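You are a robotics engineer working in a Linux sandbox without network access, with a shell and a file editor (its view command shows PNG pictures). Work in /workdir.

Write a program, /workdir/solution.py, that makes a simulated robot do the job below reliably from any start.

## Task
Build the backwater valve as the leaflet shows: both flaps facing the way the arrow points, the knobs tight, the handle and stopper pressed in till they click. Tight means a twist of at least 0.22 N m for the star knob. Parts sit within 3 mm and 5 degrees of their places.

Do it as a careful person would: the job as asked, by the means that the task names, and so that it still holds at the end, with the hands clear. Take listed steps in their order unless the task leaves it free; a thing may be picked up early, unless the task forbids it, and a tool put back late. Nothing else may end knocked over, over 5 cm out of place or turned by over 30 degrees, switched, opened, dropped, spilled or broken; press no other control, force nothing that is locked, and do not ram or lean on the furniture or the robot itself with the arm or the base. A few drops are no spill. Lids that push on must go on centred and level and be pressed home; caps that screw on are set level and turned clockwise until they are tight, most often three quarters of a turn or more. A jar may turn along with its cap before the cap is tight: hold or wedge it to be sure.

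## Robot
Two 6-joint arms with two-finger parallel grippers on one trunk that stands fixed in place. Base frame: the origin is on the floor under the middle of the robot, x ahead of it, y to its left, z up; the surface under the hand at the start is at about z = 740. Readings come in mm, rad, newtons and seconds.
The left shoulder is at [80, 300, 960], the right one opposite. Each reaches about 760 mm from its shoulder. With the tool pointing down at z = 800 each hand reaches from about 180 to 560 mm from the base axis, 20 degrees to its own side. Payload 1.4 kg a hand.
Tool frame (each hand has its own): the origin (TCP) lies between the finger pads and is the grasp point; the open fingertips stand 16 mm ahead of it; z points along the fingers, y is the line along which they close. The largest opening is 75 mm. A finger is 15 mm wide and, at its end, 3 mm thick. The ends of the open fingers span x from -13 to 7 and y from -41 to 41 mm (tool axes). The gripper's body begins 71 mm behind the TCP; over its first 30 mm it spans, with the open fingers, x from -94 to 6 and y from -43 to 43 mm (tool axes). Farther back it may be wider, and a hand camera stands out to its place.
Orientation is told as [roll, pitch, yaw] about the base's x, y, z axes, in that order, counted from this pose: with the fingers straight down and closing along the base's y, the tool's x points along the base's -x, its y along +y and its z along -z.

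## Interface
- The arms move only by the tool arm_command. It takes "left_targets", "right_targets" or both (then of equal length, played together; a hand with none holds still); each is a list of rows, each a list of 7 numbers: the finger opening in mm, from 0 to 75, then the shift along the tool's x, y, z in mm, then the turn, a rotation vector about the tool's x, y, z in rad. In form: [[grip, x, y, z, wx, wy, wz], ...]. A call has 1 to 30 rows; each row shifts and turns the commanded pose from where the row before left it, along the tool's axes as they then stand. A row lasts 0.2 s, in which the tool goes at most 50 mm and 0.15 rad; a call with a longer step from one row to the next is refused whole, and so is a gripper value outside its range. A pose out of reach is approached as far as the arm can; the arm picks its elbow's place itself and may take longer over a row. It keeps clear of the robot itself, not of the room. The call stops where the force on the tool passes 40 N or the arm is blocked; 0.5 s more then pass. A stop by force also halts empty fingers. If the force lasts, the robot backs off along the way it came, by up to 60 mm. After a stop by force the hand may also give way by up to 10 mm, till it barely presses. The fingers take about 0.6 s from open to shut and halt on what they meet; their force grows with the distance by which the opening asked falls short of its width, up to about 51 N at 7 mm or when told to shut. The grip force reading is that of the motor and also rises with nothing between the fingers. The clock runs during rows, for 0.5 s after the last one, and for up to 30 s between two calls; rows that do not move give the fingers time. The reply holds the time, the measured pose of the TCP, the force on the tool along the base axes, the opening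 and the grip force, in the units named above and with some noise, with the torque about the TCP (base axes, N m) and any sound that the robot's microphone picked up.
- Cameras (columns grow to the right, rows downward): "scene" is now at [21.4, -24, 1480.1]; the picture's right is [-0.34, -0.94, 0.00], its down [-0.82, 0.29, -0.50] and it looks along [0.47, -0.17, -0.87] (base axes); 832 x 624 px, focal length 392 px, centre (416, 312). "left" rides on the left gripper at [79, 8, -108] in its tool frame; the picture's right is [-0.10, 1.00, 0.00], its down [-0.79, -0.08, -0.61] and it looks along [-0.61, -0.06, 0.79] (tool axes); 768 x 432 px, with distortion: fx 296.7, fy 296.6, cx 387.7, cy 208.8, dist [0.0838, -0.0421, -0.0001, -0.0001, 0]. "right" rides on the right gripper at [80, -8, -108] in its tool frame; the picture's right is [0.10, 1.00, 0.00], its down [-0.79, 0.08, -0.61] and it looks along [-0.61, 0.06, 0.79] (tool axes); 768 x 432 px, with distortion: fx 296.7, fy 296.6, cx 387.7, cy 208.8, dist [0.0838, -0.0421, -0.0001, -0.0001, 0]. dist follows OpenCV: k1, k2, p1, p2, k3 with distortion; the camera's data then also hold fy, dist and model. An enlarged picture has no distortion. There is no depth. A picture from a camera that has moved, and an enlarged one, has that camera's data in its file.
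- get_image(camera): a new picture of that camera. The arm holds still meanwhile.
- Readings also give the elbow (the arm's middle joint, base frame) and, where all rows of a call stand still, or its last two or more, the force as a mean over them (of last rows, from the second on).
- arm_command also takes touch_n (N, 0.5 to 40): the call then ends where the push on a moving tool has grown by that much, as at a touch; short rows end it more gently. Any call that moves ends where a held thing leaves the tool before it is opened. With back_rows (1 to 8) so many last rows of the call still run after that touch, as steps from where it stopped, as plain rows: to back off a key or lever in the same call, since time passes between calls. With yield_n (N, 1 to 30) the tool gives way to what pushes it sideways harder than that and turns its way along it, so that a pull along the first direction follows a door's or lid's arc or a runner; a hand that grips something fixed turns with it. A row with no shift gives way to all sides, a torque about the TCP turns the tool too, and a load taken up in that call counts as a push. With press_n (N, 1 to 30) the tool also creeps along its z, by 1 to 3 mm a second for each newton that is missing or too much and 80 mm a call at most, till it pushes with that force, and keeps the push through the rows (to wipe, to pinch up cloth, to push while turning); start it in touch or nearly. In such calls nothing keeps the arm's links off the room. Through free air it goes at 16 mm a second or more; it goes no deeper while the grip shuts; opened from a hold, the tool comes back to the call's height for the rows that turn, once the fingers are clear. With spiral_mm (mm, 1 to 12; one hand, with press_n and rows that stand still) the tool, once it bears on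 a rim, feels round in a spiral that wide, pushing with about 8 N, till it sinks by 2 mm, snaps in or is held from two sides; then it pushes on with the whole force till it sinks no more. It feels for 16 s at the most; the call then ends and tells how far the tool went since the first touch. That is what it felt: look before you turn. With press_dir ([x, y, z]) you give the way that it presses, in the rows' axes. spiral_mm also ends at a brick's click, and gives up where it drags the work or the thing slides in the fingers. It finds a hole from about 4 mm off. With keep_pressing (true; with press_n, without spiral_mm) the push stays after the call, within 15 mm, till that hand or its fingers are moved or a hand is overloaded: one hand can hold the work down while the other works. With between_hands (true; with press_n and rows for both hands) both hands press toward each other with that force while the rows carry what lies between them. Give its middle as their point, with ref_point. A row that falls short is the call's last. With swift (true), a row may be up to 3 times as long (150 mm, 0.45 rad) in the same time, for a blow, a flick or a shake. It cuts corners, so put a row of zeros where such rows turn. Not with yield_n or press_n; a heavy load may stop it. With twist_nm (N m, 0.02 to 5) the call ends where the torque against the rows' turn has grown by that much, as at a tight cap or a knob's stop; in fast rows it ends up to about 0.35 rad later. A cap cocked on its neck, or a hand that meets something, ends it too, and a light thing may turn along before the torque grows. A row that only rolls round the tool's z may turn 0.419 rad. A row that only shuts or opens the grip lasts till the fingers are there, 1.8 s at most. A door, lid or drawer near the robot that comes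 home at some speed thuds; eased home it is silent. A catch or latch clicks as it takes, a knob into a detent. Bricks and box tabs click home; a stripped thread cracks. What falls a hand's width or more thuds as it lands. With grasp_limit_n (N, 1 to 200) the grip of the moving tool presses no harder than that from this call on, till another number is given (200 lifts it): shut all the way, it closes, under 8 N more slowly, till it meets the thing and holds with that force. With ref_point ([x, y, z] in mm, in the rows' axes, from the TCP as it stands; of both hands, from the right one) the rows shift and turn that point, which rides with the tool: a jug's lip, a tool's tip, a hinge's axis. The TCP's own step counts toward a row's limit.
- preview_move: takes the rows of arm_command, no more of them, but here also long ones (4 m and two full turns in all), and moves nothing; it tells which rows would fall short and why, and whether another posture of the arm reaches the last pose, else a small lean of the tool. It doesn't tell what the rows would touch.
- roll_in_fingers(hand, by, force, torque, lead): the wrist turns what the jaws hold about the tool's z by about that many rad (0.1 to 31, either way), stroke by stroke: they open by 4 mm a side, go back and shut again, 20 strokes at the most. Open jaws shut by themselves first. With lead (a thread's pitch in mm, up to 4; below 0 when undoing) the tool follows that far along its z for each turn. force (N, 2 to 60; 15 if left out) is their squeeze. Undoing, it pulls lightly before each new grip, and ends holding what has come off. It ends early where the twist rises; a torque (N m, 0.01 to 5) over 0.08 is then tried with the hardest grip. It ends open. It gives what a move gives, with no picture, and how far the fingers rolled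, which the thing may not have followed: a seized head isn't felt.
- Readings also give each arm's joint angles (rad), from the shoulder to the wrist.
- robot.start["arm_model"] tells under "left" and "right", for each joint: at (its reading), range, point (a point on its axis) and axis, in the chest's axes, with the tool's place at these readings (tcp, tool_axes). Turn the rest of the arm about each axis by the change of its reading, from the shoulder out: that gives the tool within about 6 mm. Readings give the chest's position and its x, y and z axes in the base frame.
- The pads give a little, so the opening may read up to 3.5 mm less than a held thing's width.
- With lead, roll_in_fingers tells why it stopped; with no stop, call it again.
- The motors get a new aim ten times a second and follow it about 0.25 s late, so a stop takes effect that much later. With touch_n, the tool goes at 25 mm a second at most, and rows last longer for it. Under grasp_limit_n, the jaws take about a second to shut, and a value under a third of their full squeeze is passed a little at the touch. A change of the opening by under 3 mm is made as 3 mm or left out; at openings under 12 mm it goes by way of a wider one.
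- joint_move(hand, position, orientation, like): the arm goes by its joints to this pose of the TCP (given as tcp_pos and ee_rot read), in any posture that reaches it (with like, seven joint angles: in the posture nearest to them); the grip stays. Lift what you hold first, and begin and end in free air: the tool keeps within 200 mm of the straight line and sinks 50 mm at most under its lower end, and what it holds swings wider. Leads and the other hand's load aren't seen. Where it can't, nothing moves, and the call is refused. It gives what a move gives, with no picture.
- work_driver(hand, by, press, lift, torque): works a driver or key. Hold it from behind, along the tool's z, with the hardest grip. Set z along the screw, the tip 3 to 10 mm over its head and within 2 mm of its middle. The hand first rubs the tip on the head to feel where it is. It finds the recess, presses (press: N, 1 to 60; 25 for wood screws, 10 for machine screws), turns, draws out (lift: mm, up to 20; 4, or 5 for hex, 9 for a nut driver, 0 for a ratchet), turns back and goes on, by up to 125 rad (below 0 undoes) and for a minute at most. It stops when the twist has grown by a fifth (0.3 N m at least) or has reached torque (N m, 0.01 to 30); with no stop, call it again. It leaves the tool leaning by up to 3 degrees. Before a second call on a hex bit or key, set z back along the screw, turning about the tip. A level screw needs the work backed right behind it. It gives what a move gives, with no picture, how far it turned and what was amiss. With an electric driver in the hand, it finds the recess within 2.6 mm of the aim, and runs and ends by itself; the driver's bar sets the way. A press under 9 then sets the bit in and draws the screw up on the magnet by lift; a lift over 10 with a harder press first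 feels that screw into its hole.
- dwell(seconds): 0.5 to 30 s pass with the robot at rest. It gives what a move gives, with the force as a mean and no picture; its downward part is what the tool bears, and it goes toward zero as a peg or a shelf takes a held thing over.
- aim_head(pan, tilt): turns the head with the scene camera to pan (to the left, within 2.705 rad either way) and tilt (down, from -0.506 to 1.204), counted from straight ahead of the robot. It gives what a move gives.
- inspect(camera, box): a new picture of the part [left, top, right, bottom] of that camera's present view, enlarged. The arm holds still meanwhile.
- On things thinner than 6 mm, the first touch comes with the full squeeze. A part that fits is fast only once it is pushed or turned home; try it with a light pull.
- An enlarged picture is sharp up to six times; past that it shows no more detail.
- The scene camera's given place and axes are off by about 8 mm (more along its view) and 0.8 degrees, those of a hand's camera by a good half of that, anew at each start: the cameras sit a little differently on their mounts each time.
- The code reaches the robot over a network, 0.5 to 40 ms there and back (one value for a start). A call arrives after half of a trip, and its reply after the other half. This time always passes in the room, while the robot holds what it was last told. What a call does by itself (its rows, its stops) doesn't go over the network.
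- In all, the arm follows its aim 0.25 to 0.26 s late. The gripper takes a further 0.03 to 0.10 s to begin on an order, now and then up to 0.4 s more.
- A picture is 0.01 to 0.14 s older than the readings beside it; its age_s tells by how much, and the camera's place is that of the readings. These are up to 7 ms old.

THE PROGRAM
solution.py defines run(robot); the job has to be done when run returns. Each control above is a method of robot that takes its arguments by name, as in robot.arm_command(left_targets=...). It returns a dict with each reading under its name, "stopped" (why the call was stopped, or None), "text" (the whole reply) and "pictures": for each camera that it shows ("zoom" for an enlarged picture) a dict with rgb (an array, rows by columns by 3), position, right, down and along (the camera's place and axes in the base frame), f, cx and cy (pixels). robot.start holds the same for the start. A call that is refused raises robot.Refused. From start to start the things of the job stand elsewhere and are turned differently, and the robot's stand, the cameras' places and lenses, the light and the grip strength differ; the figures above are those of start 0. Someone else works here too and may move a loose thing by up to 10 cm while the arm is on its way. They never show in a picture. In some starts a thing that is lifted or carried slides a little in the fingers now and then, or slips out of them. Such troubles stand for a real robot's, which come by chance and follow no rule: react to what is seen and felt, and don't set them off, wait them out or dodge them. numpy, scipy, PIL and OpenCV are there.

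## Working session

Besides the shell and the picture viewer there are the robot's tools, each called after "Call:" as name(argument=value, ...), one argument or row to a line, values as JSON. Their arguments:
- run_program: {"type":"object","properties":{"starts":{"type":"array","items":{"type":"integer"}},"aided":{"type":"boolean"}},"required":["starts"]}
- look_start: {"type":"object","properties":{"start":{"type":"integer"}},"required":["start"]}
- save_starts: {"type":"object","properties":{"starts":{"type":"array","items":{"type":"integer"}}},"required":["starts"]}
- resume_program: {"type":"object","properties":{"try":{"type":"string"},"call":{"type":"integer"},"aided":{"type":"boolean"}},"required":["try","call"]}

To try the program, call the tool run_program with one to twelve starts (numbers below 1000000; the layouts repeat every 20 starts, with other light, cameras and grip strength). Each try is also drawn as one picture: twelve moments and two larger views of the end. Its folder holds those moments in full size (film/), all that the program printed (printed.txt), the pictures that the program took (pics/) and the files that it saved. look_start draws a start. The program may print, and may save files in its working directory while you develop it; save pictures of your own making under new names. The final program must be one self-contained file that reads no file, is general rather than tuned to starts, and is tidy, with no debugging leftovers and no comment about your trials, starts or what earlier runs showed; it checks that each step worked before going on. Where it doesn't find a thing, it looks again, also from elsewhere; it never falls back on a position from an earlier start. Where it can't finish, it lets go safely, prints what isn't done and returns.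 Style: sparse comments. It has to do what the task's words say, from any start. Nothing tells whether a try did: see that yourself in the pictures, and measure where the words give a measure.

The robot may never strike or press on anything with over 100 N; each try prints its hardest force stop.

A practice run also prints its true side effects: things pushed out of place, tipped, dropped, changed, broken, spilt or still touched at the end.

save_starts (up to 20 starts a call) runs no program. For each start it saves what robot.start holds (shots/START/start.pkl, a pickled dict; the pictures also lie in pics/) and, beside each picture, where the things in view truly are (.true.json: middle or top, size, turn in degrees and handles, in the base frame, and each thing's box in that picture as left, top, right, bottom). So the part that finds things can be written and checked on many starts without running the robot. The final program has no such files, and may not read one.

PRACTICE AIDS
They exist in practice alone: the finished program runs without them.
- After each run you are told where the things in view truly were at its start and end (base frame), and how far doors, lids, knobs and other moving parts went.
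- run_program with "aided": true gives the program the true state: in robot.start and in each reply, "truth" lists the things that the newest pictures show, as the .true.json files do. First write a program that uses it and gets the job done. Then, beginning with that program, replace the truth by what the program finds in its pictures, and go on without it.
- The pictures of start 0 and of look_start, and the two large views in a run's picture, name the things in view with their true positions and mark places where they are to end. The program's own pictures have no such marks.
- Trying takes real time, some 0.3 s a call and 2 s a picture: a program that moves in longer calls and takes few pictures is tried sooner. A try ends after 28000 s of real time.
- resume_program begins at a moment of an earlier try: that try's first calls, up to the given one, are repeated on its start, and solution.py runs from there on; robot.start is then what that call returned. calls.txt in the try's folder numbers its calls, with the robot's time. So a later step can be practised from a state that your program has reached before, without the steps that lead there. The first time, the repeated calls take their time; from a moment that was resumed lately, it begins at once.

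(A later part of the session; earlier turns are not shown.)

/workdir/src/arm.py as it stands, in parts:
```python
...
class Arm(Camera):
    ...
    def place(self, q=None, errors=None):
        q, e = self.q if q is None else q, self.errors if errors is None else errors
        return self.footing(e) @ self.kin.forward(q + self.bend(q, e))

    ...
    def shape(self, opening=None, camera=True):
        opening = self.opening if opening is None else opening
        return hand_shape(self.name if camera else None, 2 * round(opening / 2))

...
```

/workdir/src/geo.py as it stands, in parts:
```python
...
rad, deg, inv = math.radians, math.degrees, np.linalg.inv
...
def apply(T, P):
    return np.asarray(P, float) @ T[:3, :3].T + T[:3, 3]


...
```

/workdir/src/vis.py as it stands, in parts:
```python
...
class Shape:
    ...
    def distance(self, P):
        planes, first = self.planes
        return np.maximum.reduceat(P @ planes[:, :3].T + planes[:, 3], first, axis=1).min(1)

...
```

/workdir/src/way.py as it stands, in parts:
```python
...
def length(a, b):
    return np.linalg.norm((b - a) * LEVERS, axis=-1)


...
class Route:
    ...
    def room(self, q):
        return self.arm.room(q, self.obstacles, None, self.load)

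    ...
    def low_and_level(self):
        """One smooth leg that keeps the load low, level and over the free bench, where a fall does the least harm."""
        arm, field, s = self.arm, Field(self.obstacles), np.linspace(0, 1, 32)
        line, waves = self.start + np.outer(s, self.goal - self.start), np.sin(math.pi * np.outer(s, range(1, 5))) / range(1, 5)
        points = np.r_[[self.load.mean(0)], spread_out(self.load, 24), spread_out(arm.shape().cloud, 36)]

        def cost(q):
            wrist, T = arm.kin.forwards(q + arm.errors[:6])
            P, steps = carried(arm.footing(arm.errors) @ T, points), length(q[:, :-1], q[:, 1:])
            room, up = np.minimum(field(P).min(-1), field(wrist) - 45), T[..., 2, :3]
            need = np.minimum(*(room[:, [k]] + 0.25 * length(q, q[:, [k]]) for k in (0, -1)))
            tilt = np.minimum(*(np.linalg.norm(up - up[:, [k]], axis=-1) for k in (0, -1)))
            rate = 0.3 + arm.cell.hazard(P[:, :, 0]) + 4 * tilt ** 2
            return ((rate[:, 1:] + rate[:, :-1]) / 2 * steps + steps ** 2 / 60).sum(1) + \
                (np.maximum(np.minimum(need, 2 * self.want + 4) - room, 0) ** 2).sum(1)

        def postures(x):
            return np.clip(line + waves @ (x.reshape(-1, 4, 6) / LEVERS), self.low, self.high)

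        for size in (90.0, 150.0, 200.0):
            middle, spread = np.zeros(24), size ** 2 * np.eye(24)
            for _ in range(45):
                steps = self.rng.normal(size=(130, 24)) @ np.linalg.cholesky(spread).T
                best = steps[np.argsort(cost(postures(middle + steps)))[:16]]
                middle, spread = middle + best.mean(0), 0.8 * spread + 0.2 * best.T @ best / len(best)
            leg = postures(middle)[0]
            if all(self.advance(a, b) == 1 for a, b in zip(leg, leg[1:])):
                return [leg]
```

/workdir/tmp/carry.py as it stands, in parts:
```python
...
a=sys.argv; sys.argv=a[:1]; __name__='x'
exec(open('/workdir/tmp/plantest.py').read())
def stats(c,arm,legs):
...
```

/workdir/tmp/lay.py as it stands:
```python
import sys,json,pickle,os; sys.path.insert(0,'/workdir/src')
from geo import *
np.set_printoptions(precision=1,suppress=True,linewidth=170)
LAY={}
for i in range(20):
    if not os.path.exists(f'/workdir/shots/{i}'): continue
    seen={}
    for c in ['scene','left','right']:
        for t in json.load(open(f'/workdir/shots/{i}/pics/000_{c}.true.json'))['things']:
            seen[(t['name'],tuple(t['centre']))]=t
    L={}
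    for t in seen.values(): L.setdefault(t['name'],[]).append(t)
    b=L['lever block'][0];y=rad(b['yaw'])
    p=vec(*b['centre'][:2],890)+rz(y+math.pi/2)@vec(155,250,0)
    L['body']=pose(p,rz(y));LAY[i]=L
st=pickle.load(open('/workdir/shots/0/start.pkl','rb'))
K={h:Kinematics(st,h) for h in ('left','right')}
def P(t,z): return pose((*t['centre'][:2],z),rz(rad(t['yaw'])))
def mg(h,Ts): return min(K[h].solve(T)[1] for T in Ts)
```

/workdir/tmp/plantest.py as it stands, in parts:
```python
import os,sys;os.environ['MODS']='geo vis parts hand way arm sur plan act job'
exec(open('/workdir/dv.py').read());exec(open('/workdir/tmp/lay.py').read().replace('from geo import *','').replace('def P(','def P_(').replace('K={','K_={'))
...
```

```bash
cd /workdir; cat > tmp/dbg.py <<'E'
import re
s=open('/workdir/src/way.py').read()
s=s.replace("""                return [leg]
""","""                return [leg]
            r=[self.room(q) for q in leg]; k=int(np.argmin([x-min(self.want,*(e+self.slope*length(q,en) for en,e in self.ends)) for x,q in zip(r,leg)])); q=leg[k]
            hand=arm.shape().cloud; P=apply(arm.place(q),np.r_[hand,self.load]); d=np.min([sh.distance(apply(inv(T),P)) for sh,T in self.obstacles],0); j=d.argmin()
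            print('      fail k',k,'room',round(r[k],1),'ends',round(r[0]),round(r[-1]),'pt',np.r_[hand,self.load][j].round(0),'load' if j>=len(hand) else 'hand',round(d[j],1),'field',field(P[j]).round(0),'sub',field(apply(arm.place(q),points)).min().round(0),'cost',cost(leg[None]).round(0))
""")
open('/workdir/src/wayd.py','w').write(s)
E
python tmp/dbg.py; sed 's/hand way arm/hand wayd arm/' tmp/plantest.py > tmp/plantestd.py; sed 's/plantest.py/plantestd.py/' tmp/carry.py > tmp/carryd.py; python tmp/carryd.py 11,0 | grep -B3 -E "None" | cut -c1-170
```

```text
      fail k 0 room 15.0 ends 15 52 pt [101.  59.  88.] load 15.0 field 14.0 sub 10.0 cost [2649.]
      fail k 0 room 15.0 ends 15 52 pt [101.  59.  88.] load 15.0 field 14.0 sub 10.0 cost [2774.]
      fail k 0 room 15.0 ends 15 52 pt [101.  59.  88.] load 15.0 field 14.0 sub 10.0 cost [3027.]
  steel gate pass  old rows  51 top 275 exp  47.9 | new None 2.6s to [-154. -223.   98.]
--
      fail k 19 room 14.5 ends 42 22 pt [ -2.  -3. 153.] load 14.5 field 22.0 sub 24.0 cost [3486.]
      fail k 30 room 14.0 ends 42 22 pt [-51.   3. 103.] load 14.0 field 22.0 sub 20.0 cost [3858.]
      fail k 30 room 14.9 ends 42 22 pt [-51.   3. 103.] load 14.9 field 24.0 sub 20.0 cost [4082.]
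  black gate       old rows  46 top 310 exp  53.6 | new None 2.9s to [28.  0. 87.]
--
      fail k 30 room 11.7 ends 30 22 pt [ 6. 22. 16.] hand 11.7 field 22.0 sub 22.0 cost [1987.]
      fail k 30 room 14.0 ends 30 22 pt [-5. 22. 16.] hand 14.0 field 28.0 sub 22.0 cost [2083.]
      fail k 30 room 17.4 ends 30 22 pt [-9. 22. 13.] hand 17.4 field 28.0 sub 24.0 cost [2149.]
  knob 2           old rows  32 top 218 exp  23.6 | new None 2.7s to [98. 77. 52.]
--
      fail k 30 room 17.8 ends 35 20 pt [45.  3. 25.] load 17.8 field 30.0 sub 28.0 cost [2347.]
      fail k 30 room 17.6 ends 35 20 pt [45.  2. 27.] load 17.6 field 30.0 sub 28.0 cost [2411.]
      fail k 30 room 14.1 ends 35 20 pt [45.  3. 25.] load 14.1 field 30.0 sub 30.0 cost [2576.]
  handle           old rows  49 top 245 exp  27.8 | new None 3.0s to [58.  0. 72.]
--
      fail k 1 room 14.5 ends 15 54 pt [ 47.  48. 128.] load 14.5 field 14.0 sub 20.0 cost [1607.]
      fail k 0 room 15.0 ends 15 54 pt [ 47.  59. 128.] load 15.0 field 10.0 sub 10.0 cost [1821.]
      fail k 0 room 15.0 ends 15 54 pt [ 47.  59. 128.] load 15.0 field 10.0 sub 10.0 cost [2118.]
  steel gate pass  old rows  39 top 167 exp  11.6 | new None 2.6s to [-570. -135.  -14.]
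--
      fail k 1 room 3.9 ends 6 21 pt [-94. -34. -60.] hand 3.9 field 14.0 sub 14.0 cost [1359.]
      fail k 1 room 4.6 ends 6 21 pt [-94. -34. -60.] hand 4.6 field 22.0 sub 14.0 cost [1639.]
      fail k 30 room 8.4 ends 6 21 pt [  1. -21.  16.] hand 8.4 field 22.0 sub 14.0 cost [1817.]
  knob 3           old rows  46 top 253 exp  27.7 | new None 2.7s to [-96. -77.  52.]
      fail k 3 room 9.1 ends 4 22 pt [-94. -11. -60.] hand 9.1 field 0.0 sub 28.0 cost [2022.]
      fail k 3 room 11.1 ends 4 22 pt [-94.  45. -60.] hand 39.5 field 41.0 sub 30.0 cost [2324.]
      fail k 30 room 10.7 ends 4 22 pt [-3.  4. 28.] load 10.7 field 14.0 sub 14.0 cost [2352.]
  knob 4           old rows  43 top 282 exp  32.1 | new None 2.7s to [ 97. -78.  52.]
```

```bash
cd /workdir && ls && wc -l src/*.py && cat b.sh build.sh && ls runs | tail -20
```

```text
__pycache__
b.sh
build.sh
dv.py
mont.py
pics
runs
shots
solution.py
src
src_029
src_ctx3
src_ctx8
start0
tmp
   345 src/act.py
   337 src/arm.py
   169 src/dev.py
    53 src/dev0.py
   195 src/geo.py
    58 src/hand.py
   418 src/job.py
   149 src/parts.py
   295 src/plan.py
   322 src/sur.py
   437 src/vis.py
   127 src/way.py
   130 src/wayd.py
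  3035 total
#!/bin/bash
# dev build; optional extra file
/workdir/build.sh "geo vis parts hand way arm sur plan act job dev" $1
#!/bin/bash
# build.sh "mods" [extra file]
cd /workdir; : > solution.py
for m in $1; do cat src/$m.py >> solution.py; done
[ -n "$2" ] && cat $2 >> solution.py
python3 -m py_compile solution.py && wc -l solution.py
026_start18
027_start0
027_start1
027_start14
027_start3
027_start8
027_start9
028_start8
029_start0
029_start25
029_start30
029_start31
029_start32
029_start33
030_start11
030_start13
030_start16
030_start17
030_start19
030_start5
```

```bash
cd /workdir && cat src/way.py
```

```text
# ---------------------------------------------------------------- ways through the room

LEVERS = vec(600, 600, 450, 300, 230, 170)  # mm of way per rad of each joint
EASY = vec(0.1, 0.1, 0.45, 0.12, 0.35, 0.12)  # how far a detour stays from the joints' ends


def length(a, b):
    return np.linalg.norm((b - a) * LEVERS, axis=-1)


def spread_out(points, count):
    """So many of the points, as far from each other as can be."""
    chosen, far = [], np.linalg.norm(points - points.mean(0), axis=1)
    for _ in range(count):
        chosen.append(points[far.argmax()])
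        far = np.minimum(far, np.linalg.norm(points - chosen[-1], axis=1))
    return np.array(chosen)


def carried(T, points):
    """Points in the axes of each of many poses."""
    return points @ np.swapaxes(T[..., :3, :3], -1, -2) + T[..., None, :3, 3]


class Field:
    """Rough distances from the bench and what stands on it, for many points at once."""

    CORNER, CELL, LAST = vec(-250, -950, TABLE), 10.0, np.array([129, 189, 49])

    def __init__(self, obstacles):
        empty = np.ones(self.LAST + 1, bool)
        empty[..., 0] = False
        for shape, T in obstacles:
            empty[self.cells(apply(T, shape.cloud))] = False
        self.distances = self.CELL * ndimage.distance_transform_edt(empty)

    def cells(self, P):
        return tuple(np.moveaxis(np.clip((P - self.CORNER) / self.CELL + 0.5, 0, self.LAST).astype(int), -1, 0))

    def __call__(self, P):
        return self.distances[self.cells(P)]


class Route:
    """Finds a way to the goal whose room grows by slope from both ends to want; a way is a list of legs, each a list of postures."""

    def __init__(self, arm, goal, want, slope):
        self.arm, self.start, self.goal, self.want, self.slope = arm, arm.q, goal, want, slope
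        self.obstacles, self.rng = arm.cell.obstacles(arm), arm.cell.rng
        self.load = apply(arm.grasp, arm.held.shape.cloud) if arm.held else None
        self.ends = [(q, self.room(q) - 1.5) for q in (self.start, goal)]
        self.low = np.minimum.reduce([arm.kin.low + EASY, self.start, goal])
        self.high = np.maximum.reduce([arm.kin.high - EASY, self.start, goal])

    def room(self, q):
        return self.arm.room(q, self.obstacles, None, self.load)

    def advance(self, a, b):
        """How far, as a share, the way from a to b is free."""
        done, good, total = 0.0, 0.0, length(a, b) + 1e-6
        while good < 1:
            q = a + (b - a) * min(1.0, done / total)
            spare = self.room(q) - min(self.want, *(room + self.slope * length(q, end) for end, room in self.ends))
            if spare < 0:
                break
            good, done = min(1.0, done / total), done + spare + 10
        return good

    def shortened(self, path):
        for _ in range(25):
            if len(path) > 2:
                i, j = sorted(self.rng.choice(len(path) - 1, 2, replace=False))
                a, b = (path[k] + (path[k + 1] - path[k]) * self.rng.choice([s, self.rng.random()]) for k, s in ((i, 0), (j, 1)))
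                new = path[:i + 1] + [a, b] + path[j + 1:]
                new = [q for q, after in zip(new, new[1:]) if length(q, after) > 1e-6] + [self.goal]
                if sum(map(length, new, new[1:])) + 60 * len(new) < sum(map(length, path, path[1:])) + 60 * len(path) and self.advance(a, b) == 1:
                    path = new
        return list(zip(path, path[1:]))

    def around(self):
        """Straight if that is free, else by two trees that grow towards each other."""
        if self.advance(self.start, self.goal) == 1:
            return [(self.start, self.goal)]
        trees = ([[self.start]], [[self.goal]])
        for k in range(800):
            tree, other = trees[k % 2], trees[1 - k % 2]
            branch = tree[int(self.rng.random() ** 0.7 * len(tree))]
            step = (self.rng.normal(size=6) + vec(0, -0.6, 0, 0, 0, 0)) * self.rng.uniform(0.08, 0.4)
            step = np.clip(branch[-1] + step, self.low, self.high) - branch[-1]
            share = self.advance(branch[-1], branch[-1] + step)
            if share > 0.3:
                tree.append(branch + [branch[-1] + step * share])
                meet = min(other, key=lambda b: length(b[-1], tree[-1][-1]))
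                if self.advance(tree[-1][-1], meet[-1]) == 1:
                    path = tree[-1] + meet[::-1]
                    return self.shortened(path[::-1] if k % 2 else path)

    def low_and_level(self):
        """One smooth leg that keeps the load low, level and over the free bench, where a fall does the least harm."""
        arm, field, s = self.arm, Field(self.obstacles), np.linspace(0, 1, 32)
        line, waves = self.start + np.outer(s, self.goal - self.start), np.sin(math.pi * np.outer(s, range(1, 5))) / range(1, 5)
        points = np.r_[[self.load.mean(0)], spread_out(self.load, 24), spread_out(arm.shape().cloud, 36)]

        def cost(q):
            wrist, T = arm.kin.forwards(q + arm.errors[:6])
            P, steps = carried(arm.footing(arm.errors) @ T, points), length(q[:, :-1], q[:, 1:])
            room, up = np.minimum(field(P).min(-1), field(wrist) - 45), T[..., 2, :3]
            need = np.minimum(*(room[:, [k]] + 0.25 * length(q, q[:, [k]]) for k in (0, -1)))
            tilt = np.minimum(*(np.linalg.norm(up - up[:, [k]], axis=-1) for k in (0, -1)))
            rate = 0.3 + arm.cell.hazard(P[:, :, 0]) + 4 * tilt ** 2
            return ((rate[:, 1:] + rate[:, :-1]) / 2 * steps + steps ** 2 / 60).sum(1) + \
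                (np.maximum(np.minimum(need, 2 * self.want + 4) - room, 0) ** 2).sum(1)

        def postures(x):
            return np.clip(line + waves @ (x.reshape(-1, 4, 6) / LEVERS), self.low, self.high)

        for size in (90.0, 150.0, 200.0):
            middle, spread = np.zeros(24), size ** 2 * np.eye(24)
            for _ in range(45):
                steps = self.rng.normal(size=(130, 24)) @ np.linalg.cholesky(spread).T
                best = steps[np.argsort(cost(postures(middle + steps)))[:16]]
                middle, spread = middle + best.mean(0), 0.8 * spread + 0.2 * best.T @ best / len(best)
            leg = postures(middle)[0]
            if all(self.advance(a, b) == 1 for a, b in zip(leg, leg[1:])):
                return [leg]
```

```bash
cd /workdir && cat src/arm.py
```

```text
# ---------------------------------------------------------------- arms and cameras

HANDS = ("left", "right")
STAND = Shape().box(-300, 158, -430, 430, 0, 925, False).box(-120, 90, -90, 90, 900, 1560, False)
SHELF = Shape().box(-60, 153, -403, 403, 890, 915, False)
# Expected sizes of an arm's errors: joint offsets, sag, play, and where it stands from the work.
ERROR_SIZES = np.r_[[0.03] * 5, 0.06, 1e-6, 0.001, 0.002, 0.004, 0.006, 0.006, 1e-6, 0.004, 0.004, 0.004, 0.004, 0.015,
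                    15, 15, 1.5, 0.003, 0.003, 0.015]
SHARPEST = 4.0  # pixels per mm worth having
SPRINGS = vec(250, 250, 250, 15, 15, 15) * 1000  # N mm per rad
BACK_OFF = 60.0
ON_BENCH, FALLEN = (8, 8, 2.5, 0.01, 0.01, 0.1), (8, 8, 4, 0.05, 0.05, 0.1)  # how far a thing may be off its known pose


class Trouble(Exception):
    """A step that did not work."""


class Thing:
    def __init__(self, name, shape, T, play=ON_BENCH):
        self.name, self.shape, self.T, self.play = name, shape, T, play
        self.view, self.home, self.missed = None, None, []

    def corners(self):
        return apply(self.T, np.concatenate(self.shape.corners))

    def middle(self):
        return apply(self.T, sum(self.shape.bounds) / 2)


class Camera:
    def __init__(self, cell, name):
        self.cell, self.name = cell, name
        self.wide = cell.robot.start["pictures"][name]

    def sight(self, T=None):
        """An empty view from where the camera is, or from T."""
        view = copy.copy(self.blank)
        view.T, view.blocks = self.pose() if T is None else T, self.cell.blocks(self.name)
        return view

    def blank(self):
        return View(self.wide)

    def look(self, points=None, margin=0.0):
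        """A new picture: the whole, or the part that holds the points and a margin (mm) round them."""
        box = None if points is None else self.box(np.atleast_2d(points), margin)
        if box is None:
            picture = self.cell.call("get_image", camera=self.name)["pictures"][self.name]
        else:
            picture = self.cell.call("inspect", camera=self.name, box=box)["pictures"]["zoom"]
        view = View(picture, self.pose())
        view.blocks = self.cell.blocks(self.name)
        return view

    def box(self, points, margin):
        view = self.sight()
        depth = apply(inv(view.T), points)[:, 2:]
        if depth.min() < 30:
            return None
        uv, pad = view.project(points), margin * view.f / depth
        low, high = np.clip((uv - pad).min(0), 0, view.size), np.clip((uv + pad).max(0), 0, view.size)
        share = max(((high - low) / view.size).max(), 1 / 6, view.f / depth.mean() / SHARPEST)
        if share > 0.85:
            return None
        size = np.round(view.size * share)
        corner = np.round(np.clip((low + high - size) / 2, 0, view.size - size))
        return [int(v) for v in (*corner, *(corner + size))]


class Head(Camera):
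    def __init__(self, cell):
        super().__init__(cell, "scene")
        self.given, self.fix = camera_pose(self.wide), np.eye(4)
        self.home = self.angles = tuple(cell.robot.start["head pan, tilt"])

    def pose(self):
        return self.given @ self.fix

    def turn(self, pan, tilt):
        if (pan, tilt) != self.angles:
            self.cell.call("aim_head", pan=float(pan), tilt=float(tilt))
            self.angles = (pan, tilt)
            self.given = camera_pose(self.cell.call("get_image", camera="scene")["pictures"]["scene"])


class Arm(Camera):
    """Poses are true ones, unless they are called read or aim: those are as the motors tell them."""

    def __init__(self, cell, hand):
        super().__init__(cell, hand)
        self.kin = Kinematics(cell.robot.start, hand)
        self.take(cell.robot.start)
        self.aim, self.grip = self.read, OPEN
        self.errors, self.sightings = np.zeros(len(ERROR_SIZES)), []
        self.mount = self.mount_prior = inv(self.read) @ camera_pose(self.wide)
        self.mount_sizes = vec(4, 4, 4, 0.007, 0.007, 0.007)
        self.held, self.hold, self.grasp, self.taken, self.local = None, None, np.eye(4), np.eye(4), np.eye(4)
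        self.sure, self.askew = None, False

    def folded(self, outward, forward=0.0):
        """A posture that keeps the hand high over all that may stand on the bench."""
        return vec(-outward * self.kin.sign, forward - 0.3, 1.7 - forward, 1.2, 0, 0)

    def take(self, reply):
        h = self.name
        if h + "_tcp_pos" in reply:
            self.read = pose(reply[h + "_tcp_pos"], Rotation.from_euler("xyz", reply[h + "_ee_rot"]).as_matrix() @ DOWN_POSE)
            self.q = self.kin.solve(self.read)[0]
            self.opening = float(reply[h + "_opening"])
            self.force, self.torque = vec(*reply[h + "_contact_force"]), vec(*reply[h + "_ft_torque"])

    # ---- what the joints' errors do

    def bend(self, q, e):
        load = self.kin.load(q)
        return e[:6] + e[6:12] * load + e[12:18] * np.tanh(load / 0.1)

    def footing(self, e):
        """Where the arm stands, with the correction that holds near its present posture."""
        return self.local @ twisted(np.eye(4), e[18:24], self.kin.base)

    def place(self, q=None, errors=None):
        q, e = self.q if q is None else q, self.errors if errors is None else errors
        return self.footing(e) @ self.kin.forward(q + self.bend(q, e))

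    def pose(self):
        return self.place() @ self.mount

    def joints_for(self, T):
        """The motors' angles for a tool pose, and their margin from the limits."""
        true, margin = self.kin.solve(inv(self.footing(self.errors)) @ T)
        if margin < -0.4:
            return true, margin
        q = true - self.bend(true - self.errors[:6], self.errors)
        return q, min(self.kin.margin(q), margin + 0.05 if true[2] > FORE_BEND else margin)

    def margins(self, T):
        """The same margin, roughly, for many poses."""
        q, margin = self.kin.solve(inv(self.footing(self.errors)) @ T)
        motors = self.kin.margin(q - self.bend(vec(0, 0.7, 1.1, 0.6, 0, 0), self.errors))
        return np.where(q[..., 2] > FORE_BEND, np.minimum(motors, margin + 0.05), margin)

    def aim_for(self, T, force=None, at=None):
        """With a force: the aim at which the springy joints push so at a point, while the tool is held at T."""
        q = self.joints_for(T)[0]
        if force is not None:
            q = q + self.kin.levers(q, apply(inv(T), at)) @ force / SPRINGS
        return self.kin.forward(np.clip(q, self.kin.low + 0.005, self.kin.high - 0.005))

    def learn(self, T, fit):
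        """Takes in how a thing known to be at T was seen from here; the fit turns about the tool."""
        slop = np.diag(vec(0.7, 0.7, 0.7, 0.002, 0.002, 0.002) ** 2)
        weight = np.linalg.cholesky(np.linalg.inv(2 * fit.spread() + slop)).T
        self.sightings.append((self.q, T @ inv(fit.T) @ self.pose(), weight))
        sizes = np.r_[ERROR_SIZES, self.mount_sizes]

        def misfit(x):
            out, mount = [x / sizes], twisted(self.mount_prior, x[-6:], TIPS)
            for q, camera, weight in self.sightings:
                tool = self.place(q, x)
                r = weight @ twist_between(camera, tool @ mount, tool[:3, 3])
                out.append(r / (1 + r @ r / 25) ** 0.25)
            return np.concatenate(out)

        x, steps = np.r_[self.errors, twist_between(self.mount_prior, self.mount, TIPS)], np.diag(sizes / 100)
        for _ in range(3):
            r = misfit(x)
            x = x - steps @ np.linalg.lstsq(np.array([misfit(x + d) - r for d in steps]).T, r, rcond=None)[0]
        self.errors, self.mount = x[:-6], twisted(self.mount_prior, x[-6:], TIPS)

    # ---- room

    def shape(self, opening=None, camera=True):
        opening = self.opening if opening is None else opening
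        return hand_shape(self.name if camera else None, 2 * round(opening / 2))

    def links(self, q):
        """The shoulder, the elbow, the forearm's two ends, the wrist, and the motor that stands out there."""
        q = q + self.errors[:6]
        shoulder, elbow, pitch, wrist = self.kin.chain(q)[0] + self.errors[18:21]
        inward = [(rz(q[0]) @ ry(q[1:k].sum()))[:, 0] for k in (3, 4)]
        return np.array([shoulder, elbow, elbow - 60 * inward[0], pitch, wrist, wrist - 58 * inward[1]])

    def bodies(self, q=None, opening=None):
        q = self.q if q is None else q
        return [(self.shape(opening), self.place(q)), (link_shape(self.links(q)), np.eye(4))]

    def blocks(self, q):
        hand, links = self.bodies(q)
        return {self.name: (*hand, 2.5 if self.sightings else 12.0), self.name + " arm": (*links, 5.0)}

    def room(self, q, obstacles, opening=None, load=None):
        """How far the arm, its hand and a load (points in tool axes) stay from the obstacles and the table."""
        hand, balls = self.shape(opening).cloud, link_balls(self.links(q))
        points = np.r_[apply(self.place(q), hand if load is None else np.r_[hand, load]), balls[:, :3]]
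        radius = np.r_[np.zeros(len(points) - len(balls)), balls[:, 3]]
        return min([(points[:, 2] - radius).min() - TABLE] +
                   [shape.clearance(apply(inv(T), points), radius) for shape, T in obstacles])

    def room_at(self, T, obstacles, opening=None, load=None):
        q, margin = self.joints_for(T)
        return self.room(q, obstacles, opening, load) if margin > -0.015 else -100.0

    def way_out(self, T, obstacles, opening=None):
        """The direction in which the open hand is best drawn back from this pose, and the room it has there."""
        ways = [unit(up * UP - T[:3, 2]) for up in (1, 0, 9)]
        ways += [unit(way + 0.45 * rz(a)[:, 0]) for way in ways[::2] for a in np.arange(8) * math.pi / 4]
        best = (ways[0], -math.inf)
        for way in ways:
            room = math.inf
            for by, more in ((BACK_OFF, -4), (30, 0), (12, 1), (21, 0), (5, 2), (42, 0)):
                room = min(room, self.room_at(shifted(T, by * way), obstacles, opening) + more) if room > best[1] else room
            best = max(best, (way, room), key=lambda option: option[1])
            if best[1] > 4.5:
                break
        return best

    # ---- moving

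    def send(self, aims, **options):
        """Returns why the move was cut short, if it was."""
        aims = list(aims)
        while aims:
            rows, last = [], self.aim
            while aims and len(rows) < 30:
                d, a = gap(last, aims[0])
                n = int(max(d / 48, a / 0.147)) + 1
                before, last = last, aims.pop(0) if n == 1 else blend(last, aims[0], 1 / n)
                step = inv(before) @ last
                rows.append([float(v) for v in (self.grip, *step[:3, 3], *rotvec(step))])
            reply = self.cell.call("arm_command", **{self.name + "_targets": rows}, **options)
            self.aim = self.read if reply["stopped"] or "out of reach" in reply["text"] else last
            if reply["stopped"]:
                return reply["stopped"]

    def travel(self, goal, want=25.0):
        """To a tool pose or to joint angles, round what is in the way."""
        self.local, self.sure = np.eye(4), None
        if goal.ndim == 2:
            goal, margin = self.joints_for(goal)
            if margin < -0.03:
                raise Trouble(f"out of the {self.name} arm's reach")
        legs = self.held and Route(self, goal, want / 2, 0.05).low_and_level()
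        legs = legs or Route(self, goal, want, 0.2).around() or Route(self, goal, want / 2, 0.05).around()
        if not legs:
            raise Trouble(f"no clear way for the {self.name} arm")
        self.aim, aims = self.read, [aim for leg in legs for aim in self.paced(np.array(leg))]
        stop = self.send(aims + aims[-1:])
        if stop:
            raise Trouble(f"the {self.name} arm was stopped on its way: {stop}")

    def paced(self, leg):
        """A row's aim after another along the postures: slower with a load, at both ends and near the full stretch."""
        stride, swing = (22, 0.07) if self.held else (38, 0.115)
        fine = np.concatenate([np.linspace(a, b, int(length(a, b) / 8) + 1, endpoint=False) for a, b in zip(leg, leg[1:])] + [leg[-1:]])
        poses = self.kin.forwards(fine)[1]
        rows = [max(d / stride, turn / swing, 1e-6) for d, turn in map(gap, poses, poses[1:])] / np.clip(fine[1:, 2] + 0.1, 0.5, 1)
        clock = np.r_[0, np.cumsum(rows)]
        k = np.arange(math.ceil(clock[-1]) + 5)
        speed = np.cumsum(np.minimum(np.minimum(k + 1, k[::-1] + 1) / 6, 1))
        at = np.transpose([np.interp(clock[-1] * speed / speed[-1], clock, joint) for joint in fine.T])
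        return list(self.kin.forwards(at)[1])

    def glide(self, T, speed=80.0, **options):
        """In a straight line, at this speed (mm/s)."""
        start, goal = self.aim, self.aim_for(T)
        (d, a), way = gap(start, goal), goal[:3, 3] - start[:3, 3]
        n = math.ceil(max(d / (0.2 * speed), a / min(0.12, 0.0012 * speed), 0.5))
        stop = self.send([blend(start, goal, k / n) for k in range(1, n + 1)] + [goal], **options)
        if stop and "on the row's line" in stop:
            self.aim = blend(start, goal, np.clip((self.read - start)[:3, 3] @ way / (d * d + 1e-6), 0, 1))
        return stop

    def settle(self, T, within, points=(TIPS, (0, 0, -30)), tries=4, most=25.0):
        """Takes out what the soft joints leave of a move, as it shows at these points (tool axes); returns what is left."""
        goal = self.aim_for(T)
        for k in range(tries + 1):
            off = np.linalg.norm((apply(self.read, points) - apply(goal, points)) * (1, 1, 0.5), axis=1).max()
            if off < within or off > most or k == tries or np.linalg.norm(self.force) > 12:
                self.aim = blend(goal, self.read, 0.5)
                return off
            self.aim = blend(goal, self.read, 0.7 if k else 1.0)
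            if self.send([goal, goal]):
                return math.inf

    def fingers(self, opening):
        self.grip = float(np.clip(opening, 0, OPEN))
        self.send([self.aim] * 2)

    def retire(self):
        rest = self.folded(0 if self.held else 1.2)
        if np.abs(self.q - rest).max() > 0.1:
            self.travel(rest)


class Cell:
    """The robot and what is known of the things round it."""

    def __init__(self, robot):
        self.robot, self.things, self.heard, self.rng = robot, {}, "", np.random.default_rng(0)
        self.arms = [Arm(self, hand) for hand in HANDS]
        self.head = Head(self)

    def call(self, tool, **arguments):
        try:
            reply = getattr(self.robot, tool)(**arguments)
        except self.robot.Refused as why:
            raise Trouble(f"the robot refused a call: {why}")
        self.heard += " ".join(line for line in reply["text"].splitlines() if "heard" in line)
        for arm in self.arms:
            arm.take(reply)
        for arm in self.arms:
            if arm.held and arm.opening < arm.hold.width - 4.5:
                lost, arm.held = self.things.pop(arm.held.name), None
                raise Trouble(f"the {lost.name} slipped out of the fingers")
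            if arm.held:
                arm.held.T = arm.place() @ arm.grasp
        return reply

    def other(self, arm):
        return self.arms[arm is self.arms[0]]

    def obstacles(self, arm=None, without=()):
        """With an arm: what it has to keep clear of now. Without: what stands on the bench."""
        skip = [*without, *([arm.held] if arm else [a.held for a in self.arms])]
        found = [(STAND, np.eye(4))] + [(t.shape, t.T) for t in self.things.values() if t not in skip]
        return found + (self.other(arm).bodies() if arm else [])

    def blocks(self, camera):
        found = {"shelf": (SHELF, np.eye(4), 5.0), **{t.name: (t.shape, t.T, 0.5) for t in self.things.values()}}
        for arm in self.arms:
            found.update({arm.name: (arm.shape(camera=False), arm.place(), 1.5)} if arm.name == camera else arm.blocks(arm.q))
        return found
```

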